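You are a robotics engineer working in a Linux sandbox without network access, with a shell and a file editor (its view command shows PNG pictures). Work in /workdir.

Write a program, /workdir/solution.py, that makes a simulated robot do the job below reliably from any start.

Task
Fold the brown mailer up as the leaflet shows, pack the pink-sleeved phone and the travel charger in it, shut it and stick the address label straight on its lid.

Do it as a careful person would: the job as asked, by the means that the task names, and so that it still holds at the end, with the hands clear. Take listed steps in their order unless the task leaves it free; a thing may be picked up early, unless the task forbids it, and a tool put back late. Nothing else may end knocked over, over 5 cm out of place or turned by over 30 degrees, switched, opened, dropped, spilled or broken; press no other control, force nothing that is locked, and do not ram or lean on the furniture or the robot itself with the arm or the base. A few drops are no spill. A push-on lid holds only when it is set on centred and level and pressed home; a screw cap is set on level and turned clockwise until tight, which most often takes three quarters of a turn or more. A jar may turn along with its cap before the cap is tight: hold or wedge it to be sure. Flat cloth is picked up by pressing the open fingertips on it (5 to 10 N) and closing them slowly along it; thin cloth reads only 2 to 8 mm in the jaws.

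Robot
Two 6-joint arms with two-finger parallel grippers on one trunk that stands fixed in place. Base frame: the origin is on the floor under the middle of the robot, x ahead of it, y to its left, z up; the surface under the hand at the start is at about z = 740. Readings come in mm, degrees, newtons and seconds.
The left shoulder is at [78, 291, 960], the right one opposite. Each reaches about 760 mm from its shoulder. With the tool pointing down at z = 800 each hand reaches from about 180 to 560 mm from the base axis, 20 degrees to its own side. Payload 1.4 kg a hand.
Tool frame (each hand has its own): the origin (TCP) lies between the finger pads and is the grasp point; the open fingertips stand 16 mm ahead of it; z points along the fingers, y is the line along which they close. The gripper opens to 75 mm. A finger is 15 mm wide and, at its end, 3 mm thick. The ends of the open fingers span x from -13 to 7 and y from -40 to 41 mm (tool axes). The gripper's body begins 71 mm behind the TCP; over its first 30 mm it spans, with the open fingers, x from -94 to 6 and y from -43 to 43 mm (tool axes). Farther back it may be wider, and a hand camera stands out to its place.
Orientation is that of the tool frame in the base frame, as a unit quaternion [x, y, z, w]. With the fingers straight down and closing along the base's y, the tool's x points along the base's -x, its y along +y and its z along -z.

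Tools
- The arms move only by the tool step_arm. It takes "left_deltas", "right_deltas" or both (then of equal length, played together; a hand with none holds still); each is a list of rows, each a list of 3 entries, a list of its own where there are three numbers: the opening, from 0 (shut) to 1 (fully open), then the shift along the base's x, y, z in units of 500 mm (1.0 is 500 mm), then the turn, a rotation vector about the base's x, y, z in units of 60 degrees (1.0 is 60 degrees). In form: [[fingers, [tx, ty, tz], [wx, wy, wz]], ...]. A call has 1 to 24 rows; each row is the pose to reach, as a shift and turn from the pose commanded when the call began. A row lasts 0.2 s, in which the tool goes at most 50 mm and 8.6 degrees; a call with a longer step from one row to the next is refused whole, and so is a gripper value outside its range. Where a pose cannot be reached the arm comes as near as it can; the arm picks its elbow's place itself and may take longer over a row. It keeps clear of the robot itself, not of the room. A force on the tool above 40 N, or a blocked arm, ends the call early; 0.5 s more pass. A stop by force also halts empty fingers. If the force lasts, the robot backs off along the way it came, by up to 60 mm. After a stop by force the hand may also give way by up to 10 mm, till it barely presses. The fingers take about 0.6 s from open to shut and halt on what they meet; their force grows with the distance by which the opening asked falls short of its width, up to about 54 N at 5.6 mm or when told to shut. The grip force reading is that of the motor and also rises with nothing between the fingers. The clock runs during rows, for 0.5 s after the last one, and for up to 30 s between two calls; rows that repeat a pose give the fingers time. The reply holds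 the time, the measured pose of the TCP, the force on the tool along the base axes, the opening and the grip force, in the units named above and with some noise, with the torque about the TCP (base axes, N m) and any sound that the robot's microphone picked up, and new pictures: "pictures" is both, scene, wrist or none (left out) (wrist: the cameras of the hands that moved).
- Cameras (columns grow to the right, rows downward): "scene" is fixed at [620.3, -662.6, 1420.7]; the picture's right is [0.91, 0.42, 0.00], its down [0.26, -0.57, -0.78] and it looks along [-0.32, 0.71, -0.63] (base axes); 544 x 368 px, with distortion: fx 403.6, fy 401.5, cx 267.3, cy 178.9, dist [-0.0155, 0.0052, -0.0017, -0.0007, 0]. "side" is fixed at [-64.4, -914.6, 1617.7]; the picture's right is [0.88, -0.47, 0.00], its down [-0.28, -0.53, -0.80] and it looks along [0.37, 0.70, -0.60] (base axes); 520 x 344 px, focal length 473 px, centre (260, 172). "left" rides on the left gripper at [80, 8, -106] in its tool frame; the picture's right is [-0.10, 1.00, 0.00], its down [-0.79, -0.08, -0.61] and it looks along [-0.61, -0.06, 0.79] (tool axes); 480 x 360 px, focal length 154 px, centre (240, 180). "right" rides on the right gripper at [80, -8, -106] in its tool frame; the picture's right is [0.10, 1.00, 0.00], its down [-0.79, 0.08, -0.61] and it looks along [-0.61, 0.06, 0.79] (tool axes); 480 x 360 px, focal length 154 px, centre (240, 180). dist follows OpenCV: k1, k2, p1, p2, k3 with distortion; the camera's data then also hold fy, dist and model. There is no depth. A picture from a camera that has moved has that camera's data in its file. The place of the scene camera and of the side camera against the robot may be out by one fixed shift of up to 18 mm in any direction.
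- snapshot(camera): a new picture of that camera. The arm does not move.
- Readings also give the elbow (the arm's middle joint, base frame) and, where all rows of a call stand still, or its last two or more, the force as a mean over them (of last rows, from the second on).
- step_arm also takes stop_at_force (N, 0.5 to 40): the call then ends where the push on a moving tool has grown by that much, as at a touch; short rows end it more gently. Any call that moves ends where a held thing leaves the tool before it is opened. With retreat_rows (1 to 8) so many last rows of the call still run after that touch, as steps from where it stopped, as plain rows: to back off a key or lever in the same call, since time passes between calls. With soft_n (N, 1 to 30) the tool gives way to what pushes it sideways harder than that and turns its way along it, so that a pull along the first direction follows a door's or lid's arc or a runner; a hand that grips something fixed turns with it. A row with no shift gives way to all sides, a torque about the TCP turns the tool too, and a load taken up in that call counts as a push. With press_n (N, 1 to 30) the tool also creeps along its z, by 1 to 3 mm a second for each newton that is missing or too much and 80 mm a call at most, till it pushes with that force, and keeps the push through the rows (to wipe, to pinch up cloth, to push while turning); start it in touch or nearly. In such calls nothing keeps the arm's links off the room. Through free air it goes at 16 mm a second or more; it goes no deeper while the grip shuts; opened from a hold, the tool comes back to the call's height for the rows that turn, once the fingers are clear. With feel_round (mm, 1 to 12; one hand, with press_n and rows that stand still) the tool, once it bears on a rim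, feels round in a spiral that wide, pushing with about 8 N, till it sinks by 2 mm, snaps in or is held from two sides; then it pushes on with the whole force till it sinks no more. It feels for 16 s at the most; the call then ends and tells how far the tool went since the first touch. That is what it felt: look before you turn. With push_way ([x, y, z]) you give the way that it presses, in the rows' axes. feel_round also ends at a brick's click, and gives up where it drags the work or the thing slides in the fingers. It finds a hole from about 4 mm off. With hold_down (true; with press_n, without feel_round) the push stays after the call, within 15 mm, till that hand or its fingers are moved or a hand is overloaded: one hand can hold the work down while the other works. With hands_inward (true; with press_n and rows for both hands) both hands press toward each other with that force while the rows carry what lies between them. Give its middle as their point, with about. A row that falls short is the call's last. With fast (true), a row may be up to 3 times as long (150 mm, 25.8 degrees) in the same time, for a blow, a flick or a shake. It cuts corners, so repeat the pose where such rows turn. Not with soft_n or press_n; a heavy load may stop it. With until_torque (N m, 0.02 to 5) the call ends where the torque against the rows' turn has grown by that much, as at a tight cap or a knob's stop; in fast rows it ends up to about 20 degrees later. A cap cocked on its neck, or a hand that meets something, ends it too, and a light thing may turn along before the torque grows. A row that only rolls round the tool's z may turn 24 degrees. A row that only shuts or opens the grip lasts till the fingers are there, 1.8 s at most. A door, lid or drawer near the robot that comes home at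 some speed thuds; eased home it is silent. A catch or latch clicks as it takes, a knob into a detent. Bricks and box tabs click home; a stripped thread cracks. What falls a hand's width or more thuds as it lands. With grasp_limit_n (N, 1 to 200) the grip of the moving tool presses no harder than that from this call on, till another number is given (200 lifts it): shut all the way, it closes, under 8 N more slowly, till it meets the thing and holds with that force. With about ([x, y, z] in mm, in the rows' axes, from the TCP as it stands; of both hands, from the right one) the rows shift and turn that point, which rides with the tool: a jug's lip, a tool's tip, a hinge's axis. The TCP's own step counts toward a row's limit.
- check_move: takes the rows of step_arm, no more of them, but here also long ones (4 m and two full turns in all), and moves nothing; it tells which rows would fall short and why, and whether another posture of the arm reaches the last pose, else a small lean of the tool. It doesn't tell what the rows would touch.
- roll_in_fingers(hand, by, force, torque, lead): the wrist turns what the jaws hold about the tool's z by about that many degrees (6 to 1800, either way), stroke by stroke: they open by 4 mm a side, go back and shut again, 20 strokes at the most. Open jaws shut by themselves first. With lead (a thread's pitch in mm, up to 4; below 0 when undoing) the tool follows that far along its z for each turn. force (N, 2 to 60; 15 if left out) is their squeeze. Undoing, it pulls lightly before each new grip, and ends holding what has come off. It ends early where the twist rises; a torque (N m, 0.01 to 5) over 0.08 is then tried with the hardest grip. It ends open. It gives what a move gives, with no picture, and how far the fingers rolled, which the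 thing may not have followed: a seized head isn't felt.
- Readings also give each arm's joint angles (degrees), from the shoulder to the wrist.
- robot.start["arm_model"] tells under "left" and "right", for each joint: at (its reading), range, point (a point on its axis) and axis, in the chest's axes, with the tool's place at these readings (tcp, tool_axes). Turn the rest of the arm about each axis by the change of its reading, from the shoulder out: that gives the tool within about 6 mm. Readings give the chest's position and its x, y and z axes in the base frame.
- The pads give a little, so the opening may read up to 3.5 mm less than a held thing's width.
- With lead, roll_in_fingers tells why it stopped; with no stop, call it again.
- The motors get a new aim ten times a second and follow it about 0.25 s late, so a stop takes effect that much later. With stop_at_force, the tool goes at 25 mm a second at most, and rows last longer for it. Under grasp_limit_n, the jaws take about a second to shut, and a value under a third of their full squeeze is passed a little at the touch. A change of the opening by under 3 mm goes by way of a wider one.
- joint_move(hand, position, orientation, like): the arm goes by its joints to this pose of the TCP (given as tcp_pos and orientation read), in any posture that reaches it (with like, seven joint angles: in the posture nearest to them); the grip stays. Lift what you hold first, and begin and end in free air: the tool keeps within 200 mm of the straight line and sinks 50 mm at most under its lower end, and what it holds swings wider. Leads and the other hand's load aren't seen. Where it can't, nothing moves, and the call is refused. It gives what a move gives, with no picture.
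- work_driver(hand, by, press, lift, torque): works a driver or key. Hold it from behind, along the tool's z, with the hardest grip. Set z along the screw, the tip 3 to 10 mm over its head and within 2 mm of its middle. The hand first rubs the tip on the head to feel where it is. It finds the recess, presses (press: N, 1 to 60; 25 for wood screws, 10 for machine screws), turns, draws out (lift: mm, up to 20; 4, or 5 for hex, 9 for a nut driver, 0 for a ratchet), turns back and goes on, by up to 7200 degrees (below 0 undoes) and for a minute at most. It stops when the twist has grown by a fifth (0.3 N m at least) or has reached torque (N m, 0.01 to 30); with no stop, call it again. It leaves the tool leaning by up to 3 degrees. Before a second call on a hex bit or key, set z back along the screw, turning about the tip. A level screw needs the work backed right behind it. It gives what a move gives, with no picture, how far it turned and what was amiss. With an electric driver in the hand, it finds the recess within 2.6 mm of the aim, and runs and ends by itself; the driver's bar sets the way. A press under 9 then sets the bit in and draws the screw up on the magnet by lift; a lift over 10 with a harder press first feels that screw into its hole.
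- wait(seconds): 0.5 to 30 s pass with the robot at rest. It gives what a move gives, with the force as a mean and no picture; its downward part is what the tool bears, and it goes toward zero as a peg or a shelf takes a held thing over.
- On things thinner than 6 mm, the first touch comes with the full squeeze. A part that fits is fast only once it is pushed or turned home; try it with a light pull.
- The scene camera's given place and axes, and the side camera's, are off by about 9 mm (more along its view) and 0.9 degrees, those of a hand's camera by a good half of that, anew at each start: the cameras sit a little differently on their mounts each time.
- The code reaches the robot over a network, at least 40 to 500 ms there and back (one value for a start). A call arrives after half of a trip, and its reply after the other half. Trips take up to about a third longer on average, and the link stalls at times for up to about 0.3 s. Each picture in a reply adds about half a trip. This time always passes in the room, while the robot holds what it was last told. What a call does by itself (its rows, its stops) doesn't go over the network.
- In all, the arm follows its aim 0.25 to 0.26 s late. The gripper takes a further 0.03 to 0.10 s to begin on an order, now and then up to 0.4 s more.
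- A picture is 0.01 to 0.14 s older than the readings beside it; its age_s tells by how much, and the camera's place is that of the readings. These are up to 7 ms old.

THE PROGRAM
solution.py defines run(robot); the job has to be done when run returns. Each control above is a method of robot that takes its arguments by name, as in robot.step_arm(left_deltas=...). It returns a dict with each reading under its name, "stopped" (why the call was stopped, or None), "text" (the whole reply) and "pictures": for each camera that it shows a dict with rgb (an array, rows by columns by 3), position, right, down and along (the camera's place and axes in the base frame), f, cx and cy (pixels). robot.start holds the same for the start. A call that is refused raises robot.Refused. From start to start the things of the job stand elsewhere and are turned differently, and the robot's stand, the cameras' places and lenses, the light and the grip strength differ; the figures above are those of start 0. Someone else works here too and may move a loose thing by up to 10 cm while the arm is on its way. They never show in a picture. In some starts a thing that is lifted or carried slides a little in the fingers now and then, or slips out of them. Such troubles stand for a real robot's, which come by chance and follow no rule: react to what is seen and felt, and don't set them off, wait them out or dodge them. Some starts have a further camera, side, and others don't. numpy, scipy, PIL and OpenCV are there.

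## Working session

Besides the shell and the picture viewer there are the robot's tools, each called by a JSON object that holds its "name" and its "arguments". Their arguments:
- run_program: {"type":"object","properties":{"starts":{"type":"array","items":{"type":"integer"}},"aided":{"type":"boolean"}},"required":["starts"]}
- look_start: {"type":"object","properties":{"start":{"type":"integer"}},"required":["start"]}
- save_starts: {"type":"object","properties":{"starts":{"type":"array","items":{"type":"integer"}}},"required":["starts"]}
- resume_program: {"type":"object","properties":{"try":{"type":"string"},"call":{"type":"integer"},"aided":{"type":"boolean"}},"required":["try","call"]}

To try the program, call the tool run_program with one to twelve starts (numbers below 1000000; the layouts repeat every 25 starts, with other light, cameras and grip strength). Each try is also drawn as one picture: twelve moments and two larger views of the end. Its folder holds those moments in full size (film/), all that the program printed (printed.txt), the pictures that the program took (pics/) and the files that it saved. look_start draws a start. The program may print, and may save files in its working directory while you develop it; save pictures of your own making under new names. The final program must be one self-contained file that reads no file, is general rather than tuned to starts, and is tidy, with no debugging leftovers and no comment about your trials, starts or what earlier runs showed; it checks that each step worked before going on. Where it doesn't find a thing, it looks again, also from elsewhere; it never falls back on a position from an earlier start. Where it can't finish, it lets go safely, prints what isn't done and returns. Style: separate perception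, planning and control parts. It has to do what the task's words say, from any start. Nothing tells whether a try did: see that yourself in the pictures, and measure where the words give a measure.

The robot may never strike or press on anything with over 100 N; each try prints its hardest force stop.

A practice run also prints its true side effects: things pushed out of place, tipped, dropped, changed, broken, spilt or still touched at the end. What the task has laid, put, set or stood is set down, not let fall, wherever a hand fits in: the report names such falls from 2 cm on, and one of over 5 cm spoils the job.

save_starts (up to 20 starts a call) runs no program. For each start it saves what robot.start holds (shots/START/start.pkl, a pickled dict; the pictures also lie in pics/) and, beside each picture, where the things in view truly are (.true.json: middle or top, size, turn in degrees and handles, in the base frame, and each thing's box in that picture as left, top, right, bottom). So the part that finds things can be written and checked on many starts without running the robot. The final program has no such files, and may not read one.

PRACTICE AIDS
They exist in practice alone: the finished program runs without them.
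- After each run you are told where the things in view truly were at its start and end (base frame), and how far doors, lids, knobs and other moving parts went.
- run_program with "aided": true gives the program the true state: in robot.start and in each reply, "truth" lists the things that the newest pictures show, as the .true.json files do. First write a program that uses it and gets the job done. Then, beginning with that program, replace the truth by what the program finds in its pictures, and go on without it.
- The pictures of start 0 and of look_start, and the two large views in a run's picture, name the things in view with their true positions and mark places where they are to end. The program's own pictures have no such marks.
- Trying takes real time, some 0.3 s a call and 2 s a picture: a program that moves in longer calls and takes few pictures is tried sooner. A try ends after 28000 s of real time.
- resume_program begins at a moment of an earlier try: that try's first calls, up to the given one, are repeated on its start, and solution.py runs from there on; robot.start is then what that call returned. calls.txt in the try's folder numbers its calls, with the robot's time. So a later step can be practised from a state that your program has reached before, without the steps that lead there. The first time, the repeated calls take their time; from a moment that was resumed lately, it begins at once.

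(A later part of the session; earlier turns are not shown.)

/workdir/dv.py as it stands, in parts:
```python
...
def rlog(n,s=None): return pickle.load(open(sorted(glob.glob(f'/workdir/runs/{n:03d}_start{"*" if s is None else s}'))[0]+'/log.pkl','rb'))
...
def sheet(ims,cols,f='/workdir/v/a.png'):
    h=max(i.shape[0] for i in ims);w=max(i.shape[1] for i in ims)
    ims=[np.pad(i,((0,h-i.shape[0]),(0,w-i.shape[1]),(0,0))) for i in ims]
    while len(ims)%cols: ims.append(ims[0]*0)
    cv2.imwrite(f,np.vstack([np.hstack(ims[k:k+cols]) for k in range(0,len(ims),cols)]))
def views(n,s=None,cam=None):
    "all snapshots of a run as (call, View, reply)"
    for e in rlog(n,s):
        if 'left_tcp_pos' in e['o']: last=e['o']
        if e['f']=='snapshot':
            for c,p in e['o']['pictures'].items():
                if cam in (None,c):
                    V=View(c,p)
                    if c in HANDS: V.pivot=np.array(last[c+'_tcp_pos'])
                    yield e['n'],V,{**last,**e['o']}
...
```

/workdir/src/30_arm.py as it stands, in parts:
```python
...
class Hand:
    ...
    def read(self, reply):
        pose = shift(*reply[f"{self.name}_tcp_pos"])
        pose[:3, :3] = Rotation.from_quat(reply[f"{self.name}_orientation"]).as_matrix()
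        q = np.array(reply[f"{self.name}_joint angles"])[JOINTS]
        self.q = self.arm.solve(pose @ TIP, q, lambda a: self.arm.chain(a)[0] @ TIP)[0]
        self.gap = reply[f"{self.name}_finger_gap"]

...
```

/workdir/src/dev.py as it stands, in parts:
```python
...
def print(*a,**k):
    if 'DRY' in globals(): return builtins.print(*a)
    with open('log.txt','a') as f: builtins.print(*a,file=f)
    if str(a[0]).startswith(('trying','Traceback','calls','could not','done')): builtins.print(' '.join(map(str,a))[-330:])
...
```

{"name": "run_program", "arguments": {"starts": [5,11,0,1,4,6,22,13], "aided": true}}

```text
start 5: the program ran to its end; ended at 1151 s after 464 calls; force stops 0; side effects: none; picture: runs/076_start5/film.png
truly, at the start (base frame, mm): brown mailer middle [424.0, 85.0, 741.0], turned -90.0 degrees; pink-sleeved phone middle [377.0, 398.0, 748.0], turned -102.0 degrees; brown mailer inside top [428.0, 85.0, 743.0], turned -90.0 degrees; travel charger middle [531.0, 326.0, 749.0], turned -129.0 degrees; address label middle [438.0, -289.0, 815.0], turned -64.0 degrees; brown mailer right front ear middle [340.0, -34.0, 741.0], turned to -0.0 degrees (shut 90.0, open 0.0); brown mailer left front ear middle [341.0, 205.0, 741.0], turned to -0.0 degrees (shut 90.0, open 0.0); brown mailer front wall middle [339.0, 85.0, 741.0], turned to -0.0 degrees (shut 90.0, open 0.0); brown mailer right outer wall middle [424.0, -42.0, 741.0], turned to -0.0 degrees (shut 90.0, open 0.0); brown mailer right wall top middle [424.0, -75.0, 741.0], turned to 0.0 degrees (shut 90.0, open 0.0); brown mailer left outer wall middle [425.0, 213.0, 741.0], turned to -0.0 degrees (shut 90.0, open 0.0); brown mailer right inner wall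 middle [424.0, -106.0, 741.0], turned to 0.0 degrees (shut 90.0, open 0.0); brown mailer left wall top middle [425.0, 245.0, 741.0], turned to 0.0 degrees (shut 90.0, open 0.0); brown mailer left inner wall middle [425.0, 277.0, 741.0], turned to 0.0 degrees (shut 90.0, open 0.0); brown mailer left back ear middle [509.0, 205.0, 741.0], turned to 0.0 degrees (shut 90.0, open 0.0); brown mailer right back ear middle [508.0, -35.0, 741.0], turned to 0.0 degrees (shut 90.0, open 0.0)
truly, at the end (base frame, mm): brown mailer middle [471.0, 41.0, 741.0], turned -62.0 degrees; pink-sleeved phone middle [463.0, 43.0, 751.0], turned 117.0 degrees; brown mailer inside top [475.0, 43.0, 743.0], turned -62.0 degrees; travel charger middle [462.0, 43.0, 769.0], turned 117.0 degrees; address label middle [481.0, 24.0, 799.0], turned -61.0 degrees; brown mailer left wall top middle [426.0, 125.0, 800.0], turned to 80.1 degrees (shut 90.0, open 0.0); brown mailer left outer wall middle [425.0, 128.0, 771.0], turned to 89.6 degrees (shut 90.0, open 0.0); label feeder middle [476.0, -270.0, 777.0], turned -64.0 degrees; brown mailer left back ear middle [454.0, 139.0, 769.0], turned to 89.5 degrees (shut 90.0, open 0.0); brown mailer left inner wall middle [428.0, 122.0, 772.0], turned to 99.1 degrees (shut 90.0, open 0.0); brown mailer left lid wing middle [431.0, 117.0, 776.0], turned to 91.6 degrees (shut 90.0, open 0.0); brown mailer right front ear middle [488.0, -58.0, 770.0], turned to 89.5 degrees (shut 90.0, open 0.0); brown mailer right wall top middle [516.0, -43.0, 800.0], turned to 81.0 degrees (shut 90.0, open 0.0); brown mailer right lid wing middle [512.0, -35.0, 776.0], turned to 91.2 degrees (shut 90.0, open 0.0); brown mailer right outer wall middle [518.0, -46.0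, 771.0], turned to 89.6 degrees (shut 90.0, open 0.0); brown mailer right inner wall middle [514.0, -40.0, 772.0], turned to 98.2 degrees (shut 90.0, open 0.0)
truly, parts that move: brown mailer right front ear turns from 90 (shut) to 0 (open) degrees: -0 at the start, -36.3 to 172 on the way, 89.5 at the end; brown mailer left front ear turns from 90 (shut) to 0 (open) degrees: -0 at the start, -35.4 to 170.9 on the way, 89.5 at the end; brown mailer front wall turns from 90 (shut) to 0 (open) degrees: -0 at the start, -0 to 148.9 on the way, 89.1 at the end; brown mailer right outer wall turns from 90 (shut) to 0 (open) degrees: -0 at the start, -4.1 to 90.4 on the way, 89.6 at the end; brown mailer right wall top turns from 90 (shut) to 0 (open) degrees: 0 at the start, 0 to 93.7 on the way, 81 at the end; brown mailer left outer wall turns from 90 (shut) to 0 (open) degrees: -0 at the start, -0.2 to 90.8 on the way, 89.6 at the end; brown mailer right inner wall turns from 90 (shut) to 0 (open) degrees: 0 at the start, 0 to 111.8 on the way, 98.2 at the end; brown mailer left wall top turns from 90 (shut) to 0 (open) degrees: 0 at the start, 0 to 93.3 on the way, 80.1 at the end
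calls 464 real 1496

start 11: the program ran to its end; ended at 1252 s after 535 calls; force stops 0; side effects: none; picture: runs/076_start11/film.png
truly, at the start (base frame, mm): brown mailer middle [477.0, 48.0, 741.0], turned -54.0 degrees; pink-sleeved phone middle [429.0, 484.0, 748.0], turned -128.0 degrees; brown mailer inside top [481.0, 50.0, 743.0], turned -54.0 degrees; travel charger middle [437.0, 301.0, 749.0], turned 4.0 degrees; address label middle [438.0, -191.0, 815.0], turned -117.0 degrees; brown mailer left inner wall middle [364.0, 202.0, 741.0], turned to 0.0 degrees (shut 90.0, open 0.0); brown mailer left wall top middle [383.0, 176.0, 741.0], turned to 0.0 degrees (shut 90.0, open 0.0); brown mailer left outer wall middle [402.0, 150.0, 741.0], turned to -0.0 degrees (shut 90.0, open 0.0); brown mailer left back ear middle [474.0, 194.0, 741.0], turned to 0.0 degrees (shut 90.0, open 0.0); brown mailer left front ear middle [339.0, 94.0, 741.0], turned to -0.0 degrees (shut 90.0, open 0.0); brown mailer left lid wing middle [550.0, 236.0, 741.0], turned to 0.0 degrees (shut 90.0, open 0.0); label feeder middle [476.0, -210.0, 777.0], turned -117.0 degrees; brown mailer back wall middle [546.0, 99.0, 741.0], turned to -0.0 degrees (shut 90.0, open 0.0); brown mailer front wall middle [409.0, -3.0, 741.0], turned to 0.0 degrees (shut 90.0, open 0.0); brown mailer lid middle [614.0, 148.0, 741.0], turned to -0.0 degrees (shut 90.0, open 0.0); brown mailer tuck flap middle [678.0, 196.0, 741.0], turned to -0.0 degrees (shut 90.0, open 0.0)
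truly, at the end (base frame, mm): brown mailer middle [350.0, -37.0, 741.0], turned -62.0 degrees; pink-sleeved phone middle [392.0, 464.0, 749.0], turned -91.0 degrees; brown mailer inside top [353.0, -35.0, 743.0], turned -62.0 degrees; travel charger middle [474.0, 466.0, 749.0], turned 45.0 degrees; address label middle [438.0, -191.0, 815.0], turned -117.0 degrees; brown mailer tuck flap middle [411.0, -4.0, 934.0], turned to -0.5 degrees (shut 90.0, open 0.0); brown mailer lid middle [406.0, -7.0, 854.0], turned to 0.7 degrees (shut 90.0, open 0.0); brown mailer right lid wing middle [457.0, -102.0, 855.0], turned to 3.3 degrees (shut 90.0, open 0.0); brown mailer right wall top middle [395.0, -121.0, 800.0], turned to 83.5 degrees (shut 90.0, open 0.0); brown mailer left lid wing middle [354.0, 88.0, 855.0], turned to 1.4 degrees (shut 90.0, open 0.0); brown mailer right inner wall middle [393.0, -118.0, 772.0], turned to 95.7 degrees (shut 90.0, open 0.0); brown mailer right outer wall middle [397.0, -124.0, 771.0], turned to 89.5 degrees (shut 90.0, open 0.0); brown mailer right front ear middle [367.0, -136.0, 770.0], turned to 89.5 degrees (shut 90.0, open 0.0); brown mailer front wall middle [299.0, -64.0, 770.0], turned to 88.9 degrees (shut 90.0, open 0.0); brown mailer right back ear middle [425.0, -105.0, 771.0], turned to 89.5 degrees (shut 90.0, open 0.0); brown mailer left wall top middle [304.0, 47.0, 800.0], turned to 79.8 degrees (shut 90.0, open 0.0)
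truly, parts that move: brown mailer left inner wall turns from 90 (shut) to 0 (open) degrees: 0 at the start, 0 to 112 on the way, 99.4 at the end; brown mailer left wall top turns from 90 (shut) to 0 (open) degrees: 0 at the start, 0 to 92.5 on the way, 79.8 at the end; brown mailer left outer wall turns from 90 (shut) to 0 (open) degrees: -0 at the start, -1.9 to 90.5 on the way, 89.6 at the end; brown mailer left back ear turns from 90 (shut) to 0 (open) degrees: 0 at the start, -21.8 to 172 on the way, 89.5 at the end; brown mailer left front ear turns from 90 (shut) to 0 (open) degrees: -0 at the start, -73.1 to 172 on the way, 89.5 at the end; brown mailer left lid wing turns from 90 (shut) to 0 (open) degrees: 0 at the start, -1.5 to 1.6 on the way, 1.4 at the end; brown mailer back wall turns from 90 (shut) to 0 (open) degrees: -0 at the start, -0 to 145.9 on the way, 85.8 at the end; brown mailer front wall turns from 90 (shut) to 0 (open) degrees: 0 at the start, -0.2 to 159.6 on the way, 88.9 at the end
trying again: stopped in row 4 (right hand): the arm was blocked; the commanded pose is now the measured one
could not pack the phone and the charger: a hand fell short of its goal
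trying again: a hand fell short of its goal
trying again: a hand fell short of its goal
trying again: a hand fell short of its goal
trying again: a hand fell short of its goal
trying again: a hand fell short of its goal
trying again: the phone is not in the fingers
could not pack the phone and the charger: the phone could not be moved
Traceback run:2303 experiment:2316 steps:2291 AssertionError()
calls 535 real 1527

start 0: the program ran to its end; ended at 1070 s after 498 calls; force stops 1, the hardest at 40 N; side effects: none; picture: runs/076_start0/film.png
truly, at the start (base frame, mm): brown mailer middle [465.0, 80.0, 741.0], turned 96.0 degrees; pink-sleeved phone middle [312.0, 358.0, 748.0], turned 101.0 degrees; brown mailer inside top [461.0, 80.0, 743.0], turned 96.0 degrees; travel charger middle [215.0, 243.0, 749.0], turned 48.0 degrees; address label middle [313.0, -327.0, 815.0], turned -85.0 degrees; brown mailer left lid wing middle [308.0, -46.0, 741.0], turned to 0.0 degrees (shut 90.0, open 0.0); brown mailer tuck flap middle [217.0, 53.0, 741.0], turned to -0.0 degrees (shut 90.0, open 0.0); brown mailer lid middle [297.0, 62.0, 741.0], turned to -0.0 degrees (shut 90.0, open 0.0); brown mailer left back ear middle [395.0, -48.0, 741.0], turned to 0.0 degrees (shut 90.0, open 0.0); brown mailer back wall middle [380.0, 71.0, 741.0], turned to -0.0 degrees (shut 90.0, open 0.0); brown mailer right lid wing middle [284.0, 170.0, 741.0], turned to 0.0 degrees (shut 90.0, open 0.0); brown mailer right back ear middle [369.0, 190.0, 741.0], turned to 0.0 degrees (shut 90.0, open 0.0); brown mailer left outer wall middle [479.0, -46.0, 741.0], turned to -0.0 degrees (shut 90.0, open 0.0); brown mailer left wall top middle [483.0, -79.0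, 741.0], turned to 0.0 degrees (shut 90.0, open 0.0); brown mailer left inner wall middle [486.0, -110.0, 741.0], turned to 0.0 degrees (shut 90.0, open 0.0); brown mailer right outer wall middle [452.0, 207.0, 741.0], turned to -0.0 degrees (shut 90.0, open 0.0)
truly, at the end (base frame, mm): brown mailer middle [393.0, 19.0, 741.0], turned -65.0 degrees; pink-sleeved phone middle [391.0, 19.0, 751.0], turned 115.0 degrees; brown mailer inside top [396.0, 20.0, 743.0], turned -65.0 degrees; travel charger middle [215.0, 243.0, 749.0], turned 48.0 degrees; address label middle [313.0, -327.0, 815.0], turned -85.0 degrees; label feeder middle [356.0, -323.0, 777.0], turned -85.0 degrees; brown mailer right lid wing middle [497.0, -52.0, 855.0], turned to 0.8 degrees (shut 90.0, open 0.0); brown mailer right wall top middle [433.0, -67.0, 800.0], turned to 80.7 degrees (shut 90.0, open 0.0); brown mailer left lid wing middle [405.0, 144.0, 855.0], turned to 0.6 degrees (shut 90.0, open 0.0); brown mailer right front ear middle [404.0, -81.0, 770.0], turned to 89.5 degrees (shut 90.0, open 0.0); brown mailer right outer wall middle [435.0, -70.0, 771.0], turned to 89.6 degrees (shut 90.0, open 0.0); brown mailer right inner wall middle [432.0, -64.0, 772.0], turned to 98.5 degrees (shut 90.0, open 0.0); brown mailer tuck flap middle [456.0, 49.0, 934.0], turned to 1.2 degrees (shut 90.0, open 0.0); brown mailer right back ear middle [464.0, -53.0, 771.0], turned to 89.5 degrees (shut 90.0, open 0.0); brown mailer front wall middle [341.0, -6.0, 770.0], turned to 88.8 degrees (shut 90.0, open 0.0); brown mailer left wall top middle [352.0, 105.0, 800.0], turned to 82.3 degrees (shut 90.0, open 0.0)
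truly, parts that move: brown mailer left lid wing turns from 90 (shut) to 0 (open) degrees: 0 at the start, -0.2 to 1 on the way, 0.6 at the end; brown mailer tuck flap turns from 90 (shut) to 0 (open) degrees: -0 at the start, -0.1 to 2.1 on the way, 1.2 at the end; brown mailer lid turns from 90 (shut) to 0 (open) degrees: -0 at the start, -3 to 6.6 on the way, 0.3 at the end; brown mailer left back ear turns from 90 (shut) to 0 (open) degrees: 0 at the start, -22.1 to 171.8 on the way, 89.5 at the end; brown mailer back wall turns from 90 (shut) to 0 (open) degrees: -0 at the start, -0.1 to 146 on the way, 85.6 at the end; brown mailer right lid wing turns from 90 (shut) to 0 (open) degrees: 0 at the start, -8.2 to 13.9 on the way, 0.8 at the end; brown mailer right back ear turns from 90 (shut) to 0 (open) degrees: 0 at the start, -21.9 to 172 on the way, 89.5 at the end; brown mailer left outer wall turns from 90 (shut) to 0 (open) degrees: -0 at the start, -0.2 to 90.5 on the way, 89.5 at the end
trying again: stopped in row 9 (right hand): the force on the tool passed its limit at 40 N (the readings are from after the stop); the commanded pose is now the measured one
could not pack the phone and the charger: the phone could not be moved
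trying again: a hand fell short of its goal
trying again: a hand fell short of its goal
trying again: a hand fell short of its goal
trying again: a hand fell short of its goal
trying again: a hand fell short of its goal
trying again: a hand fell short of its goal
could not pack the phone and the charger: the charger could not be moved
Traceback run:2303 experiment:2316 steps:2291 AssertionError()
calls 498 real 1325

start 1: the program ran to its end; ended at 1055 s after 450 calls; force stops 0; side effects: none; picture: runs/076_start1/film.png
truly, at the start (base frame, mm): brown mailer middle [433.0, -201.0, 741.0], turned -59.0 degrees; pink-sleeved phone middle [493.0, 304.0, 748.0], turned 91.0 degrees; brown mailer inside top [436.0, -199.0, 743.0], turned -59.0 degrees; travel charger middle [511.0, 95.0, 749.0], turned 175.0 degrees; address label middle [301.0, -481.0, 815.0], turned -80.0 degrees; brown mailer front wall middle [360.0, -246.0, 741.0], turned to 0.0 degrees (shut 90.0, open 0.0); brown mailer left front ear middle [299.0, -143.0, 741.0], turned to -0.0 degrees (shut 90.0, open 0.0); brown mailer right front ear middle [423.0, -347.0, 741.0], turned to -0.0 degrees (shut 90.0, open 0.0); label feeder middle [343.0, -474.0, 777.0], turned -80.0 degrees; brown mailer left outer wall middle [366.0, -92.0, 741.0], turned to -0.0 degrees (shut 90.0, open 0.0); brown mailer left wall top middle [350.0, -65.0, 741.0], turned to 0.0 degrees (shut 90.0, open 0.0); brown mailer right outer wall middle [499.0, -310.0, 741.0], turned to -0.0 degrees (shut 90.0, open 0.0); brown mailer left inner wall middle [333.0, -37.0, 741.0], turned to 0.0 degrees (shut 90.0, open 0.0); brown mailer right wall top middle [516.0, -338.0, 741.0], turned to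 0.0 degrees (shut 90.0, open 0.0); brown mailer back wall middle [506.0, -157.0, 741.0], turned to -0.0 degrees (shut 90.0, open 0.0); yellow screen cloth middle [584.0, 321.0, 760.0]
truly, at the end (base frame, mm): brown mailer middle [393.0, -4.0, 741.0], turned -90.0 degrees; pink-sleeved phone middle [493.0, 304.0, 748.0], turned 91.0 degrees; brown mailer inside top [397.0, -4.0, 743.0], turned -90.0 degrees; travel charger middle [407.0, 296.0, 749.0], turned 180.0 degrees; address label middle [301.0, -481.0, 815.0], turned -80.0 degrees; brown mailer right lid wing middle [458.0, -113.0, 855.0], turned to 0.2 degrees (shut 90.0, open 0.0); brown mailer left lid wing middle [461.0, 104.0, 855.0], turned to -1.2 degrees (shut 90.0, open 0.0); brown mailer left inner wall middle [393.0, 107.0, 808.0], turned to 79.6 degrees (shut 90.0, open 0.0); brown mailer left wall top middle [394.0, 131.0, 791.0], turned to 18.8 degrees (shut 90.0, open 0.0); brown mailer right inner wall middle [391.0, -196.0, 742.0], turned to 0.3 degrees (shut 90.0, open 0.0); brown mailer left outer wall middle [393.0, 112.0, 765.0], turned to 52.5 degrees (shut 90.0, open 0.0); brown mailer left front ear middle [358.0, 91.0, 772.0], turned to 89.0 degrees (shut 90.0, open 0.0); brown mailer right wall top middle [391.0, -164.0, 742.0], turned to 0.2 degrees (shut 90.0, open 0.0); brown mailer right front ear middle [357.0, -99.0, 772.0], turned to 88.7 degrees (shut 90.0, open 0.0); brown mailer left back ear middle [427.0, 91.0, 771.0], turned to 89.5 degrees (shut 90.0, open 0.0); brown mailer tuck flap middle [467.0, -5.0, 934.0], turned to 0.4 degrees (shut 90.0, open 0.0)
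truly, parts that move: brown mailer front wall turns from 90 (shut) to 0 (open) degrees: 0 at the start, 0 to 150.9 on the way, 83.5 at the end; brown mailer left front ear turns from 90 (shut) to 0 (open) degrees: -0 at the start, -42.8 to 172 on the way, 89 at the end; brown mailer right front ear turns from 90 (shut) to 0 (open) degrees: -0 at the start, -43.2 to 171.9 on the way, 88.7 at the end; brown mailer left outer wall turns from 90 (shut) to 0 (open) degrees: -0 at the start, -0.2 to 91.6 on the way, 52.5 at the end; brown mailer left wall top turns from 90 (shut) to 0 (open) degrees: 0 at the start, -8.4 to 96.8 on the way, 18.8 at the end; brown mailer right outer wall turns from 90 (shut) to 0 (open) degrees: -0 at the start, -3.7 to 0.7 on the way, 0.3 at the end; brown mailer left inner wall turns from 90 (shut) to 0 (open) degrees: 0 at the start, 0 to 139.2 on the way, 79.6 at the end; brown mailer right wall top turns from 90 (shut) to 0 (open) degrees: 0 at the start, 0 to 2.9 on the way, 0.2 at the end
could not fold the side walls: the card did not stay folded in 4 tries
could not fold the side walls: the card did not stay folded in 4 tries
Traceback run:2303 experiment:2316 steps:2291 AssertionError()
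calls 450 real 1375

start 4: the program ran to its end; ended at 1137 s after 440 calls; force stops 0; side effects: none; picture: runs/076_start4/film.png
truly, at the start (base frame, mm): brown mailer middle [514.0, 86.0, 741.0], turned 160.0 degrees; pink-sleeved phone middle [442.0, 330.0, 748.0], turned -39.0 degrees; brown mailer inside top [513.0, 82.0, 743.0], turned 160.0 degrees; travel charger middle [559.0, 335.0, 749.0], turned -98.0 degrees; address label middle [412.0, -398.0, 815.0], turned -125.0 degrees; brown mailer right inner wall middle [334.0, 151.0, 741.0], turned to -0.0 degrees (shut 90.0, open 0.0); brown mailer right wall top middle [364.0, 140.0, 741.0], turned to -0.0 degrees (shut 90.0, open 0.0); brown mailer right front ear middle [430.0, 206.0, 741.0], turned to -0.0 degrees (shut 90.0, open 0.0); brown mailer right outer wall middle [394.0, 129.0, 741.0], turned to -0.0 degrees (shut 90.0, open 0.0); brown mailer right lid wing middle [354.0, -37.0, 741.0], turned to 0.0 degrees (shut 90.0, open 0.0); brown mailer right back ear middle [373.0, 48.0, 741.0], turned to 0.0 degrees (shut 90.0, open 0.0); brown mailer tuck flap middle [429.0, -149.0, 741.0], turned to -0.0 degrees (shut 90.0, open 0.0); brown mailer front wall middle [543.0, 166.0, 741.0], turned to 0.0 degrees (shut 90.0, open 0.0); brown mailer lid middle [456.0, -74.0, 741.0], turned to -0.0 degrees (shut 90.0, open 0.0); brown mailer back wall middle [485.0, 5.0, 741.0], turned to -0.0 degrees (shut 90.0, open 0.0); brown mailer left lid wing middle [558.0, -111.0, 741.0], turned to 0.0 degrees (shut 90.0, open 0.0)
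truly, at the end (base frame, mm): brown mailer middle [393.0, 22.0, 741.0], turned -88.0 degrees; pink-sleeved phone middle [395.0, 20.0, 751.0], turned -87.0 degrees; brown mailer inside top [397.0, 23.0, 743.0], turned -88.0 degrees; travel charger middle [390.0, 24.0, 769.0], turned -86.0 degrees; address label middle [397.0, 5.0, 799.0], turned -86.0 degrees; brown mailer left wall top middle [389.0, 117.0, 800.0], turned to 81.3 degrees (shut 90.0, open 0.0); brown mailer right wall top middle [397.0, -73.0, 800.0], turned to 82.0 degrees (shut 90.0, open 0.0); brown mailer left outer wall middle [388.0, 121.0, 771.0], turned to 89.6 degrees (shut 90.0, open 0.0); brown mailer right front ear middle [365.0, -74.0, 770.0], turned to 89.5 degrees (shut 90.0, open 0.0); brown mailer left front ear middle [356.0, 116.0, 770.0], turned to 89.5 degrees (shut 90.0, open 0.0); brown mailer right outer wall middle [397.0, -76.0, 771.0], turned to 89.6 degrees (shut 90.0, open 0.0); brown mailer left inner wall middle [389.0, 114.0, 772.0], turned to 97.9 degrees (shut 90.0, open 0.0); brown mailer left lid wing middle [389.0, 109.0, 776.0], turned to 91.6 degrees (shut 90.0, open 0.0); brown mailer right inner wall middle [397.0, -69.0, 772.0], turned to 97.2 degrees (shut 90.0, open 0.0); brown mailer right lid wing middle [397.0, -64.0, 776.0], turned to 92.2 degrees (shut 90.0, open 0.0); brown mailer left back ear middle [419.0, 119.0, 769.0], turned to 89.5 degrees (shut 90.0, open 0.0)
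truly, parts that move: brown mailer right inner wall turns from 90 (shut) to 0 (open) degrees: -0 at the start, -0 to 110.5 on the way, 97.2 at the end; brown mailer right wall top turns from 90 (shut) to 0 (open) degrees: -0 at the start, -0 to 97.8 on the way, 82 at the end; brown mailer right front ear turns from 90 (shut) to 0 (open) degrees: -0 at the start, -55 to 172 on the way, 89.5 at the end; brown mailer right outer wall turns from 90 (shut) to 0 (open) degrees: -0 at the start, -3.3 to 90.5 on the way, 89.6 at the end; brown mailer right lid wing turns from 90 (shut) to 0 (open) degrees: 0 at the start, -15.2 to 172 on the way, 92.2 at the end; brown mailer right back ear turns from 90 (shut) to 0 (open) degrees: 0 at the start, -23.5 to 172 on the way, 89.5 at the end; brown mailer tuck flap turns from 90 (shut) to 0 (open) degrees: -0 at the start, -1.3 to 113 on the way, 88.5 at the end; brown mailer front wall turns from 90 (shut) to 0 (open) degrees: 0 at the start, -0.1 to 154.5 on the way, 88.6 at the end
calls 440 real 1475

start 6: the program ran to its end; ended at 1282 s after 531 calls; force stops 1, the hardest at 40 N; side effects: none; picture: runs/076_start6/film.png
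truly, at the start (base frame, mm): brown mailer middle [521.0, -64.0, 741.0], turned 38.0 degrees; pink-sleeved phone middle [535.0, 202.0, 748.0], turned 153.0 degrees; brown mailer inside top [518.0, -61.0, 743.0], turned 38.0 degrees; travel charger middle [451.0, 310.0, 749.0], turned 8.0 degrees; address label middle [435.0, -446.0, 815.0], turned -85.0 degrees; brown mailer left inner wall middle [369.0, -181.0, 741.0], turned to 0.0 degrees (shut 90.0, open 0.0); brown mailer left wall top middle [394.0, -162.0, 741.0], turned to 0.0 degrees (shut 90.0, open 0.0); brown mailer left outer wall middle [419.0, -142.0, 741.0], turned to -0.0 degrees (shut 90.0, open 0.0); brown mailer left front ear middle [477.0, -204.0, 741.0], turned to -0.0 degrees (shut 90.0, open 0.0); brown mailer left back ear middle [374.0, -70.0, 741.0], turned to 0.0 degrees (shut 90.0, open 0.0); brown mailer left lid wing middle [331.0, 5.0, 741.0], turned to 0.0 degrees (shut 90.0, open 0.0); brown mailer front wall middle [573.0, -132.0, 741.0], turned to 0.0 degrees (shut 90.0, open 0.0); label feeder middle [478.0, -443.0, 777.0], turned -85.0 degrees; brown mailer back wall middle [468.0, 4.0, 741.0], turned to -0.0 degrees (shut 90.0, open 0.0); brown mailer lid middle [417.0, 70.0, 741.0], turned to -0.0 degrees (shut 90.0, open 0.0); brown mailer right front ear middle [667.0, -58.0, 741.0], turned to -0.0 degrees (shut 90.0, open 0.0)
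truly, at the end (base frame, mm): brown mailer middle [447.0, 43.0, 741.0], turned -63.0 degrees; pink-sleeved phone middle [443.0, 43.0, 751.0], turned 117.0 degrees; brown mailer inside top [451.0, 44.0, 743.0], turned -63.0 degrees; travel charger middle [443.0, 44.0, 769.0], turned -64.0 degrees; address label middle [455.0, 29.0, 800.0], turned -62.0 degrees; brown mailer left wall top middle [404.0, 127.0, 800.0], turned to 80.0 degrees (shut 90.0, open 0.0); brown mailer left lid wing middle [409.0, 120.0, 776.0], turned to 91.2 degrees (shut 90.0, open 0.0); brown mailer left back ear middle [432.0, 142.0, 769.0], turned to 89.5 degrees (shut 90.0, open 0.0); brown mailer lid middle [449.0, 43.0, 797.0], turned to 92.4 degrees (shut 90.0, open 0.0); brown mailer left inner wall middle [406.0, 124.0, 772.0], turned to 99.1 degrees (shut 90.0, open 0.0); brown mailer left outer wall middle [402.0, 130.0, 771.0], turned to 89.6 degrees (shut 90.0, open 0.0); brown mailer right wall top middle [491.0, -42.0, 800.0], turned to 80.1 degrees (shut 90.0, open 0.0); brown mailer left front ear middle [376.0, 113.0, 769.0], turned to 89.5 degrees (shut 90.0, open 0.0); brown mailer back wall middle [498.0, 68.0, 771.0], turned to 90.1 degrees (shut 90.0, open 0.0); brown mailer right front ear middle [463.0, -56.0, 769.0], turned to 89.5 degrees (shut 90.0, open 0.0); brown mailer right lid wing middle [488.0, -34.0, 776.0], turned to 91.1 degrees (shut 90.0, open 0.0)
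truly, parts that move: brown mailer left inner wall turns from 90 (shut) to 0 (open) degrees: 0 at the start, 0 to 112 on the way, 99.1 at the end; brown mailer left wall top turns from 90 (shut) to 0 (open) degrees: 0 at the start, 0 to 95.1 on the way, 80 at the end; brown mailer left outer wall turns from 90 (shut) to 0 (open) degrees: -0 at the start, -0.2 to 90.7 on the way, 89.6 at the end; brown mailer left front ear turns from 90 (shut) to 0 (open) degrees: -0 at the start, -50.7 to 171.7 on the way, 89.5 at the end; brown mailer left back ear turns from 90 (shut) to 0 (open) degrees: 0 at the start, -23.2 to 172 on the way, 89.5 at the end; brown mailer left lid wing turns from 90 (shut) to 0 (open) degrees: 0 at the start, -0.1 to 172 on the way, 91.2 at the end; brown mailer front wall turns from 90 (shut) to 0 (open) degrees: 0 at the start, 0 to 153 on the way, 90.4 at the end; brown mailer back wall turns from 90 (shut) to 0 (open) degrees: -0 at the start, -0 to 146.3 on the way, 90.1 at the end
trying again: stopped in row 1 (left hand): the held thing left the tool; the commanded pose is now the measured one
could not stick on the label: stopped in row 14 (right hand): the force on the tool passed its limit at 40 N (the readings are from after the stop); the commanded pose is now the measured one
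could not stick on the label: the label is nowhere to be seen
Traceback run:2303 experiment:2316 steps:2291 AssertionError()
calls 531 real 1603

start 22: the program ran to its end; ended at 1142 s after 499 calls; force stops 0; side effects: none; picture: runs/076_start22/film.png
truly, at the start (base frame, mm): brown mailer middle [411.0, -37.0, 741.0], turned 62.0 degrees; pink-sleeved phone middle [293.0, 322.0, 748.0], turned -48.0 degrees; brown mailer inside top [407.0, -35.0, 743.0], turned 62.0 degrees; travel charger middle [438.0, 276.0, 749.0], turned 151.0 degrees; address label middle [275.0, -352.0, 815.0], turned -103.0 degrees; brown mailer right lid wing middle [312.0, 139.0, 741.0], turned to 0.0 degrees (shut 90.0, open 0.0); brown mailer right back ear middle [394.0, 108.0, 741.0], turned to 0.0 degrees (shut 90.0, open 0.0); brown mailer lid middle [262.0, 44.0, 741.0], turned to -0.0 degrees (shut 90.0, open 0.0); brown mailer tuck flap middle [191.0, 82.0, 741.0], turned to -0.0 degrees (shut 90.0, open 0.0); brown mailer back wall middle [335.0, 4.0, 741.0], turned to -0.0 degrees (shut 90.0, open 0.0); brown mailer left back ear middle [280.0, -102.0, 741.0], turned to 0.0 degrees (shut 90.0, open 0.0); brown mailer right outer wall middle [471.0, 75.0, 741.0], turned to -0.0 degrees (shut 90.0, open 0.0); brown mailer right wall top middle [487.0, 103.0, 741.0], turned to 0.0 degrees (shut 90.0, open 0.0); brown mailer left lid wing middle [209.0, -51.0, 741.0], turned to 0.0 degrees (shut 90.0, open 0.0); brown mailer right inner wall middle [502.0, 131.0, 741.0], turned to 0.0 degrees (shut 90.0, open 0.0); brown mailer left outer wall middle [350.0, -149.0, 741.0], turned to -0.0 degrees (shut 90.0, open 0.0)
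truly, at the end (base frame, mm): brown mailer middle [403.0, 23.0, 741.0], turned -66.0 degrees; pink-sleeved phone middle [403.0, 22.0, 751.0], turned -65.0 degrees; brown mailer inside top [407.0, 25.0, 743.0], turned -66.0 degrees; travel charger middle [405.0, 24.0, 769.0], turned 114.0 degrees; address label middle [275.0, -352.0, 815.0], turned -103.0 degrees; brown mailer tuck flap middle [467.0, 52.0, 934.0], turned to 0.6 degrees (shut 90.0, open 0.0); brown mailer left lid wing middle [417.0, 149.0, 855.0], turned to 0.6 degrees (shut 90.0, open 0.0); brown mailer lid middle [462.0, 50.0, 854.0], turned to 0.5 degrees (shut 90.0, open 0.0); brown mailer left wall top middle [363.0, 110.0, 800.0], turned to 81.7 degrees (shut 90.0, open 0.0); brown mailer left back ear middle [394.0, 124.0, 771.0], turned to 89.5 degrees (shut 90.0, open 0.0); brown mailer right lid wing middle [507.0, -48.0, 855.0], turned to -0.5 degrees (shut 90.0, open 0.0); brown mailer left inner wall middle [365.0, 106.0, 772.0], turned to 97.5 degrees (shut 90.0, open 0.0); brown mailer left outer wall middle [362.0, 113.0, 771.0], turned to 89.5 degrees (shut 90.0, open 0.0); brown mailer back wall middle [456.0, 48.0, 771.0], turned to 85.5 degrees (shut 90.0, open 0.0); brown mailer left front ear middle [334.0, 96.0, 770.0], turned to 89.5 degrees (shut 90.0, open 0.0); brown mailer right wall top middle [442.0, -63.0, 800.0], turned to 84.2 degrees (shut 90.0, open 0.0)
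truly, parts that move: brown mailer right lid wing turns from 90 (shut) to 0 (open) degrees: 0 at the start, -2.2 to 14.7 on the way, -0.5 at the end; brown mailer right back ear turns from 90 (shut) to 0 (open) degrees: 0 at the start, -25.4 to 172 on the way, 89.5 at the end; brown mailer lid turns from 90 (shut) to 0 (open) degrees: -0 at the start, -1.8 to 6.4 on the way, 0.5 at the end; brown mailer tuck flap turns from 90 (shut) to 0 (open) degrees: -0 at the start, -0.1 to 1.9 on the way, 0.6 at the end; brown mailer back wall turns from 90 (shut) to 0 (open) degrees: -0 at the start, -0 to 147.1 on the way, 85.5 at the end; brown mailer left back ear turns from 90 (shut) to 0 (open) degrees: 0 at the start, -25.4 to 172 on the way, 89.5 at the end; brown mailer right outer wall turns from 90 (shut) to 0 (open) degrees: -0 at the start, -5 to 90.4 on the way, 89.5 at the end; brown mailer right wall top turns from 90 (shut) to 0 (open) degrees: 0 at the start, 0 to 97.7 on the way, 84.2 at the end
trying again: the ear of the front wall slips off the finger
trying again: the phone is nowhere to be seen
could not pack the phone and the charger: the phone is nowhere to be seen
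trying again: the charger is nowhere to be seen
could not pack the phone and the charger: the charger is nowhere to be seen
Traceback run:2303 experiment:2316 steps:2291 AssertionError()
calls 499 real 1427

start 13: the program ran to its end; ended at 1224 s after 468 calls; force stops 0; side effects: none; picture: runs/076_start13/film.png
truly, at the start (base frame, mm): brown mailer middle [458.0, -6.0, 741.0], turned -34.0 degrees; pink-sleeved phone middle [290.0, 374.0, 748.0], turned -107.0 degrees; brown mailer inside top [460.0, -2.0, 743.0], turned -34.0 degrees; travel charger middle [458.0, 419.0, 749.0], turned 136.0 degrees; address label middle [387.0, -311.0, 815.0], turned -65.0 degrees; label feeder middle [425.0, -293.0, 777.0], turned -65.0 degrees; brown mailer left back ear middle [405.0, 131.0, 741.0], turned to 0.0 degrees (shut 90.0, open 0.0); brown mailer left inner wall middle [299.0, 101.0, 741.0], turned to 0.0 degrees (shut 90.0, open 0.0); brown mailer left wall top middle [325.0, 84.0, 741.0], turned to 0.0 degrees (shut 90.0, open 0.0); brown mailer left lid wing middle [463.0, 196.0, 741.0], turned to 0.0 degrees (shut 90.0, open 0.0); brown mailer left outer wall middle [352.0, 66.0, 741.0], turned to -0.0 degrees (shut 90.0, open 0.0); brown mailer left front ear middle [311.0, -9.0, 741.0], turned to -0.0 degrees (shut 90.0, open 0.0); brown mailer back wall middle [506.0, 66.0, 741.0], turned to -0.0 degrees (shut 90.0, open 0.0); brown mailer lid middle [552.0, 135.0, 741.0], turned to -0.0 degrees (shut 90.0, open 0.0); pink polishing cloth middle [590.0, -394.0, 758.0]; brown mailer tuck flap middle [597.0, 202.0, 741.0], turned to -0.0 degrees (shut 90.0, open 0.0)
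truly, at the end (base frame, mm): brown mailer middle [463.0, 38.0, 741.0], turned -64.0 degrees; pink-sleeved phone middle [456.0, 39.0, 751.0], turned 115.0 degrees; brown mailer inside top [466.0, 39.0, 743.0], turned -64.0 degrees; travel charger middle [455.0, 42.0, 769.0], turned 114.0 degrees; address label middle [476.0, 18.0, 799.0], turned -64.0 degrees; brown mailer left wall top middle [421.0, 123.0, 800.0], turned to 83.8 degrees (shut 90.0, open 0.0); label feeder middle [425.0, -293.0, 777.0], turned -65.0 degrees; brown mailer left outer wall middle [420.0, 126.0, 771.0], turned to 89.5 degrees (shut 90.0, open 0.0); brown mailer left inner wall middle [423.0, 120.0, 772.0], turned to 95.4 degrees (shut 90.0, open 0.0); brown mailer left back ear middle [449.0, 137.0, 769.0], turned to 89.5 degrees (shut 90.0, open 0.0); brown mailer left lid wing middle [425.0, 115.0, 776.0], turned to 91.7 degrees (shut 90.0, open 0.0); brown mailer left front ear middle [392.0, 109.0, 770.0], turned to 89.5 degrees (shut 90.0, open 0.0); brown mailer right front ear middle [476.0, -62.0, 770.0], turned to 89.5 degrees (shut 90.0, open 0.0); brown mailer right wall top middle [505.0, -48.0, 800.0], turned to 81.2 degrees (shut 90.0, open 0.0); brown mailer right lid wing middle [501.0, -40.0, 776.0], turned to 92.1 degrees (shut 90.0, open 0.0); brown mailer right outer wall middle [506.0, -51.0, 771.0], turned to 89.6 degrees (shut 90.0, open 0.0)
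truly, parts that move: brown mailer left back ear turns from 90 (shut) to 0 (open) degrees: 0 at the start, -23.4 to 172 on the way, 89.5 at the end; brown mailer left inner wall turns from 90 (shut) to 0 (open) degrees: 0 at the start, 0 to 110.5 on the way, 95.4 at the end; brown mailer left wall top turns from 90 (shut) to 0 (open) degrees: 0 at the start, 0 to 97.9 on the way, 83.8 at the end; brown mailer left lid wing turns from 90 (shut) to 0 (open) degrees: 0 at the start, 0 to 172 on the way, 91.7 at the end; brown mailer left outer wall turns from 90 (shut) to 0 (open) degrees: -0 at the start, -0.2 to 90.5 on the way, 89.5 at the end; brown mailer left front ear turns from 90 (shut) to 0 (open) degrees: -0 at the start, -54.7 to 172 on the way, 89.5 at the end; brown mailer back wall turns from 90 (shut) to 0 (open) degrees: -0 at the start, -0 to 146.3 on the way, 91.3 at the end; brown mailer lid turns from 90 (shut) to 0 (open) degrees: -0 at the start, -3.2 to 93.2 on the way, 91.1 at the end
calls 468 real 1557
```

```bash
cd /workdir && for s in 11 0 22; do echo "#### $s"; sed -n '/== pack/,$p' runs/076_start$s/log.txt | cut -c1-200 | awk '!seen[substr($0,1,22)]++ || /again|found/' | head -34; done
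```

```text
#### 11
== pack the phone and the charger t=1085
pinch l[-45.2 -58.2 47.8] e[-0.2 -0.1 0.2] F[-0.1 0. -0.2] g2 | 397,165,742 -90 t0 
  #360 step_arm left hand out of reach, approached as far as the arm can: row 17 (row 17: the arm would meet the other arm; short by 10.0 mm and 1.0 degrees)
could not pack the phone and the charger: a hand fell short of its goal
   again phone [-0.2  0.3  0. ] 78 0.97 0.97
grip l[-445.9 185.7 4.4] e[1.3 -0.7 -1.6] F[-0.3 -0.4 1. ] g56 | 399,50,741 -70 t0 
  #380 step_arm left hand out of reach, approached as far as the arm can: row 9 (row 9: the arm would meet the other arm; short by 10.0 mm and 0.0 degrees)
trying again: a hand fell short of its goal
   tight route -1 8
low l[-448.6 181.9 11.5] e[-1.4 -4.5 -4.5] F[0.2 0.2 1.8] g56 | 359,-24,741 -56 t0 
set l[-449.2 181.7 4.5] e[-1.9 -4.7 -1.5] F[0.3 0.2 -1.8] g56 | 
   found phone [375.3 500.5 -89.9] 74 1.46
   again phone [-1.2  3.3  0.3] 80 1.0 1.0
grip l[-450.3 180. 3.5] e[-0.9 -1.1 -2.5] F[0.1 -0.2 1.2] g56 | 
   tight route -1 22
  #410 step_arm left hand out of reach, approached as far as the arm can: row 17 (row 17: the arm would meet the other arm; short by 10.0 mm and 0.0 degrees)
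trying again: a hand fell short of its goal
   tight route -1 16
low l[-448.8 179.5 15. ] e[0.7 -1.5 -1. ] F[-0.1 -0.4 0.8] g56 | 352,-33,741 -62 t0 
set l[-449.2 176.9 4.2] e[0.3 -4.2 -1.8] F[-0. -0. -1.3] g56 | 
   found phone [371.1 499.4 -89.9] 73 1.37
   again phone [-1.6  2.   0.1] 80 1.0 1.0
grip l[-449.1 175.4 5. ] e[0.1 -0.4 -1. ] F[-0.1 -0.1 0.1] g56 | 
  #437 step_arm left hand out of reach, approached as far as the arm can: row 17 (row 17: the arm would meet the other arm; short by 11.0 mm and 0.0 degrees)
trying again: a hand fell short of its goal
low l[-449.9 173.4 13.9] e[-0.7 -2.5 -2.1] F[0. 0.1 0.4] g56 | 351,-35,741 -62 t0 
set l[-450.1 171.8 5.4] e[-0.9 -4.1 -0.6] F[0.1 0.1 -2.3] g56 | 
   found phone [361.4 498.8 -90.2] 57 1.25
   again phone [2.7 2.5 0.3] 79 0.99 0.99
grip l[-451.8 169. 3.7] e[-0.5 -1.9 -2.3] F[0. -0.2 1. ] g56 | 
   tight route -1 21
  #466 step_arm left hand out of reach, approached as far as the arm can: row 17 (row 17: the arm would meet the other arm; short by 12.0 mm and 0.0 degrees)
trying again: a hand fell short of its goal
low l[-452. 167.1 12.6] e[-0.7 -3.8 -3.4] F[0.1 0.1 1.5] g56 | 350,-36,741 -62 t0 
#### 0
== pack the phone and the charger t=1015
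pinch r[46.2 -61.3 47.6] e[1.2 -3.2 -0. ] F[-0.3 0.3 -0.3] g2 | 396,50,743 -88 t1 lid=0 fw=88
carried r[46.1 -61.2 47.2] e[1.1 -3.1 -0.4] F[0.1 0. 0.3] g2 | 393,19,743 -65 t1 
FIT#334 [397.1 18.9 -64.7] in466 sh0.93 fo0.72 d[ 4.1 -0.1 0.3] fw=90(89) lwt=90(82) liw=90(97) rbe=85(90) rwt=90(81) riw=90(98)
   again phone [-2.1  2.1  0. ] 38 1.0 0.47
   found phone [315.4 355.9 -78.9] 80 1.55
   again phone [-2.5  1.8  0.3] 38 1.0 0.47
   found phone [315.1 356.  -78.9] 80 1.57
   again phone [-2.7  2.  -0.2] 39 1.0 0.49
   found phone [314.9 356.3 -78.9] 80 1.56
   again phone [-2.   2.8  0.3] 38 1.0 0.47
   found phone [314.8 356.2 -78.9] 80 1.56
   again phone [-1.7  1.8  0.3] 39 1.0 0.49
   found phone [315.2 356.3 -78.8] 80 1.58
   again phone [-2.3  2.2  0.1] 38 1.0 0.47
   found phone [315.  356.3 -78.9] 80 1.57
could not pack the phone and the charger: the phone could not be moved
   again phone [-2.   1.7  0.1] 39 1.0 0.49
   found phone [315.  356.1 -79. ] 80 1.57
   again phone [-2.3  2.6  0.3] 38 1.0 0.47
   found phone [315.4 355.9 -79. ] 80 1.57
   again phone [-2.2  2.4  0.2] 38 1.0 0.47
   found phone [315.3 356.  -78.8] 80 1.56
   again phone [-2.3  2.2 -0.2] 41 1.0 0.51
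grip l[-343.3 68.5 4. ] e[-0.7 -0.7 -2. ] F[0.3 -0.6 2. ] g56 | 393,19,741 -65 t0 
low l[1.1 -1.6 17. ] e[1.1 -0.6 -2. ] F[0.1 0. 0.4] g56 | 
set l[-0.9 -2.1 12.5] e[-0.9 -1.1 3.5] F[0.4 0.1 -3.6] g56 | 
   again phone [-1.3 -1.4 -0.5] 64 0.96 0.8
FIT#400 [397.1 20.5 -64.5] in443 sh0.94 fo0.68 d[4.1 1.5 0.5] lwt=90(82) liw=90(97) rbe=85(90) row=94(90) rwt=90(81) riw=90(98)
   packed phone [ 2.1 -3.5  3. ] -0.6957647329452925
   again charger [ 0.7 -1.3 -0.7] 80 1.0 1.0
  #403 step_arm left hand out of reach, approached as far as the arm can: row 3 (row 3: the arm would meet the robot's body; short by 14.0 mm and 0.0 degrees)
trying again: a hand fell short of its goal
   found charger [ 217.6  243.2 -131.8] 80 1.72
#### 22
== pack the phone and the charger t=1172
pinch r[44.5 -58.5 48.8] e[-0.5 -0.4 1.3] F[-0.2 0.3 -0.8] g2 | 405,12,743 -88 t1 fw=88
carried r[43.8 -54.4 47.6] e[-1.2 3.7 0. ] F[0. -0.3 0.2] g2 | 403,23,743 -66 t1 
FIT#373 [403.5 24.2 -65.1] in524 sh0.94 fo0.78 d[0.5 1.2 0.9] lwt=90(82) liw=90(98) rbe=83(90) rwt=90(84) riw=90(95)
   again phone [-0.6  1.7  0.2] 77 1.0 0.96
grip l[-317.9 20.8 4.3] e[-0.7 -1. -1.7] F[0.2 -0.1 2.1] g56 | 403,23,741 -66 t0 
low l[0.4 -1.4 18.5] e[0.4 -0.4 -0.5] F[0.2 0.3 -0.2] g56 | 
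set l[-0.6 -2.8 8.1] e[-0.6 -1.8 -0.9] F[0.1 0.3 -2. ] g56 | 
   again phone [-1.5 -2.8  0.6] 35 0.85 0.44
trying again: the phone is nowhere to be seen
could not pack the phone and the charger: the phone is nowhere to be seen
   again charger [ 0.5  0.2 -0.1] 80 1.0 1.0
grip l[-248.6 131.4 6.4] e[-0.7 -1.7 -1.6] F[0.1 -0.3 0.1] g37 | 
low l[1.5 0.1 38.7] e[1.5 1.1 0.7] F[0.4 0. -0.9] g37 | 
set l[-1.6 -1.6 26. ] e[-1.6 -0.6 -2. ] F[0.3 -0. -1.8] g37 | 
   again charger [ 0.5 -1.1 -0.4] 42 0.72 0.53
trying again: the charger is nowhere to be seen
Traceback run:2303 experiment:2316 steps:2291 AssertionError()
calls 499 real 1427
```

```bash
cd /workdir && cat > t45.py <<'E'
exec(open('dv.py').read())
import sys
def agains(r,s):
    "left-hand snapshots that are not part of an inspection"
    L=rlog(r,s);T={};out=[]
    for i,e in enumerate(L):
        for t in e['o'].get('truth') or []: T[t['name']]=t
        if 'left_tcp_pos' in e['o']: last=e['o']
        if e['f']=='snapshot' and 'left' in e['o']['pictures'] and last['left_tcp_pos'][2]<872 and e['n']>45 and L[min(i+1,len(L)-1)]['f']!='snapshot':
            out.append((e['n'],e['o']['pictures']['left']['rgb'],last))
    return out
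ims=[]
for r,s in ((76,0),(76,22)):
    A=agains(r,s);print([n for n,*_ in A])
    for n,I,o in (A[2:3]+A[-8:-7]+A[-1:] if s==0 else A[-4:]):
        I=cv2.resize((255*(I[40:280,80:400,::-1]/255.)**.75).astype(np.uint8),None,fx=1.5,fy=1.5,interpolation=cv2.INTER_CUBIC);cv2.putText(I,f'{s} {n}',(5,20),0,.7,(0,0,255),2);ims.append(I)
sheet(ims,4)
E
python3 t45.py
```

```text
[336, 340, 344, 348, 352, 356, 368, 372, 376, 380, 396, 402, 419, 435, 450, 465, 480]
[55, 70, 375, 389, 437, 453]
```

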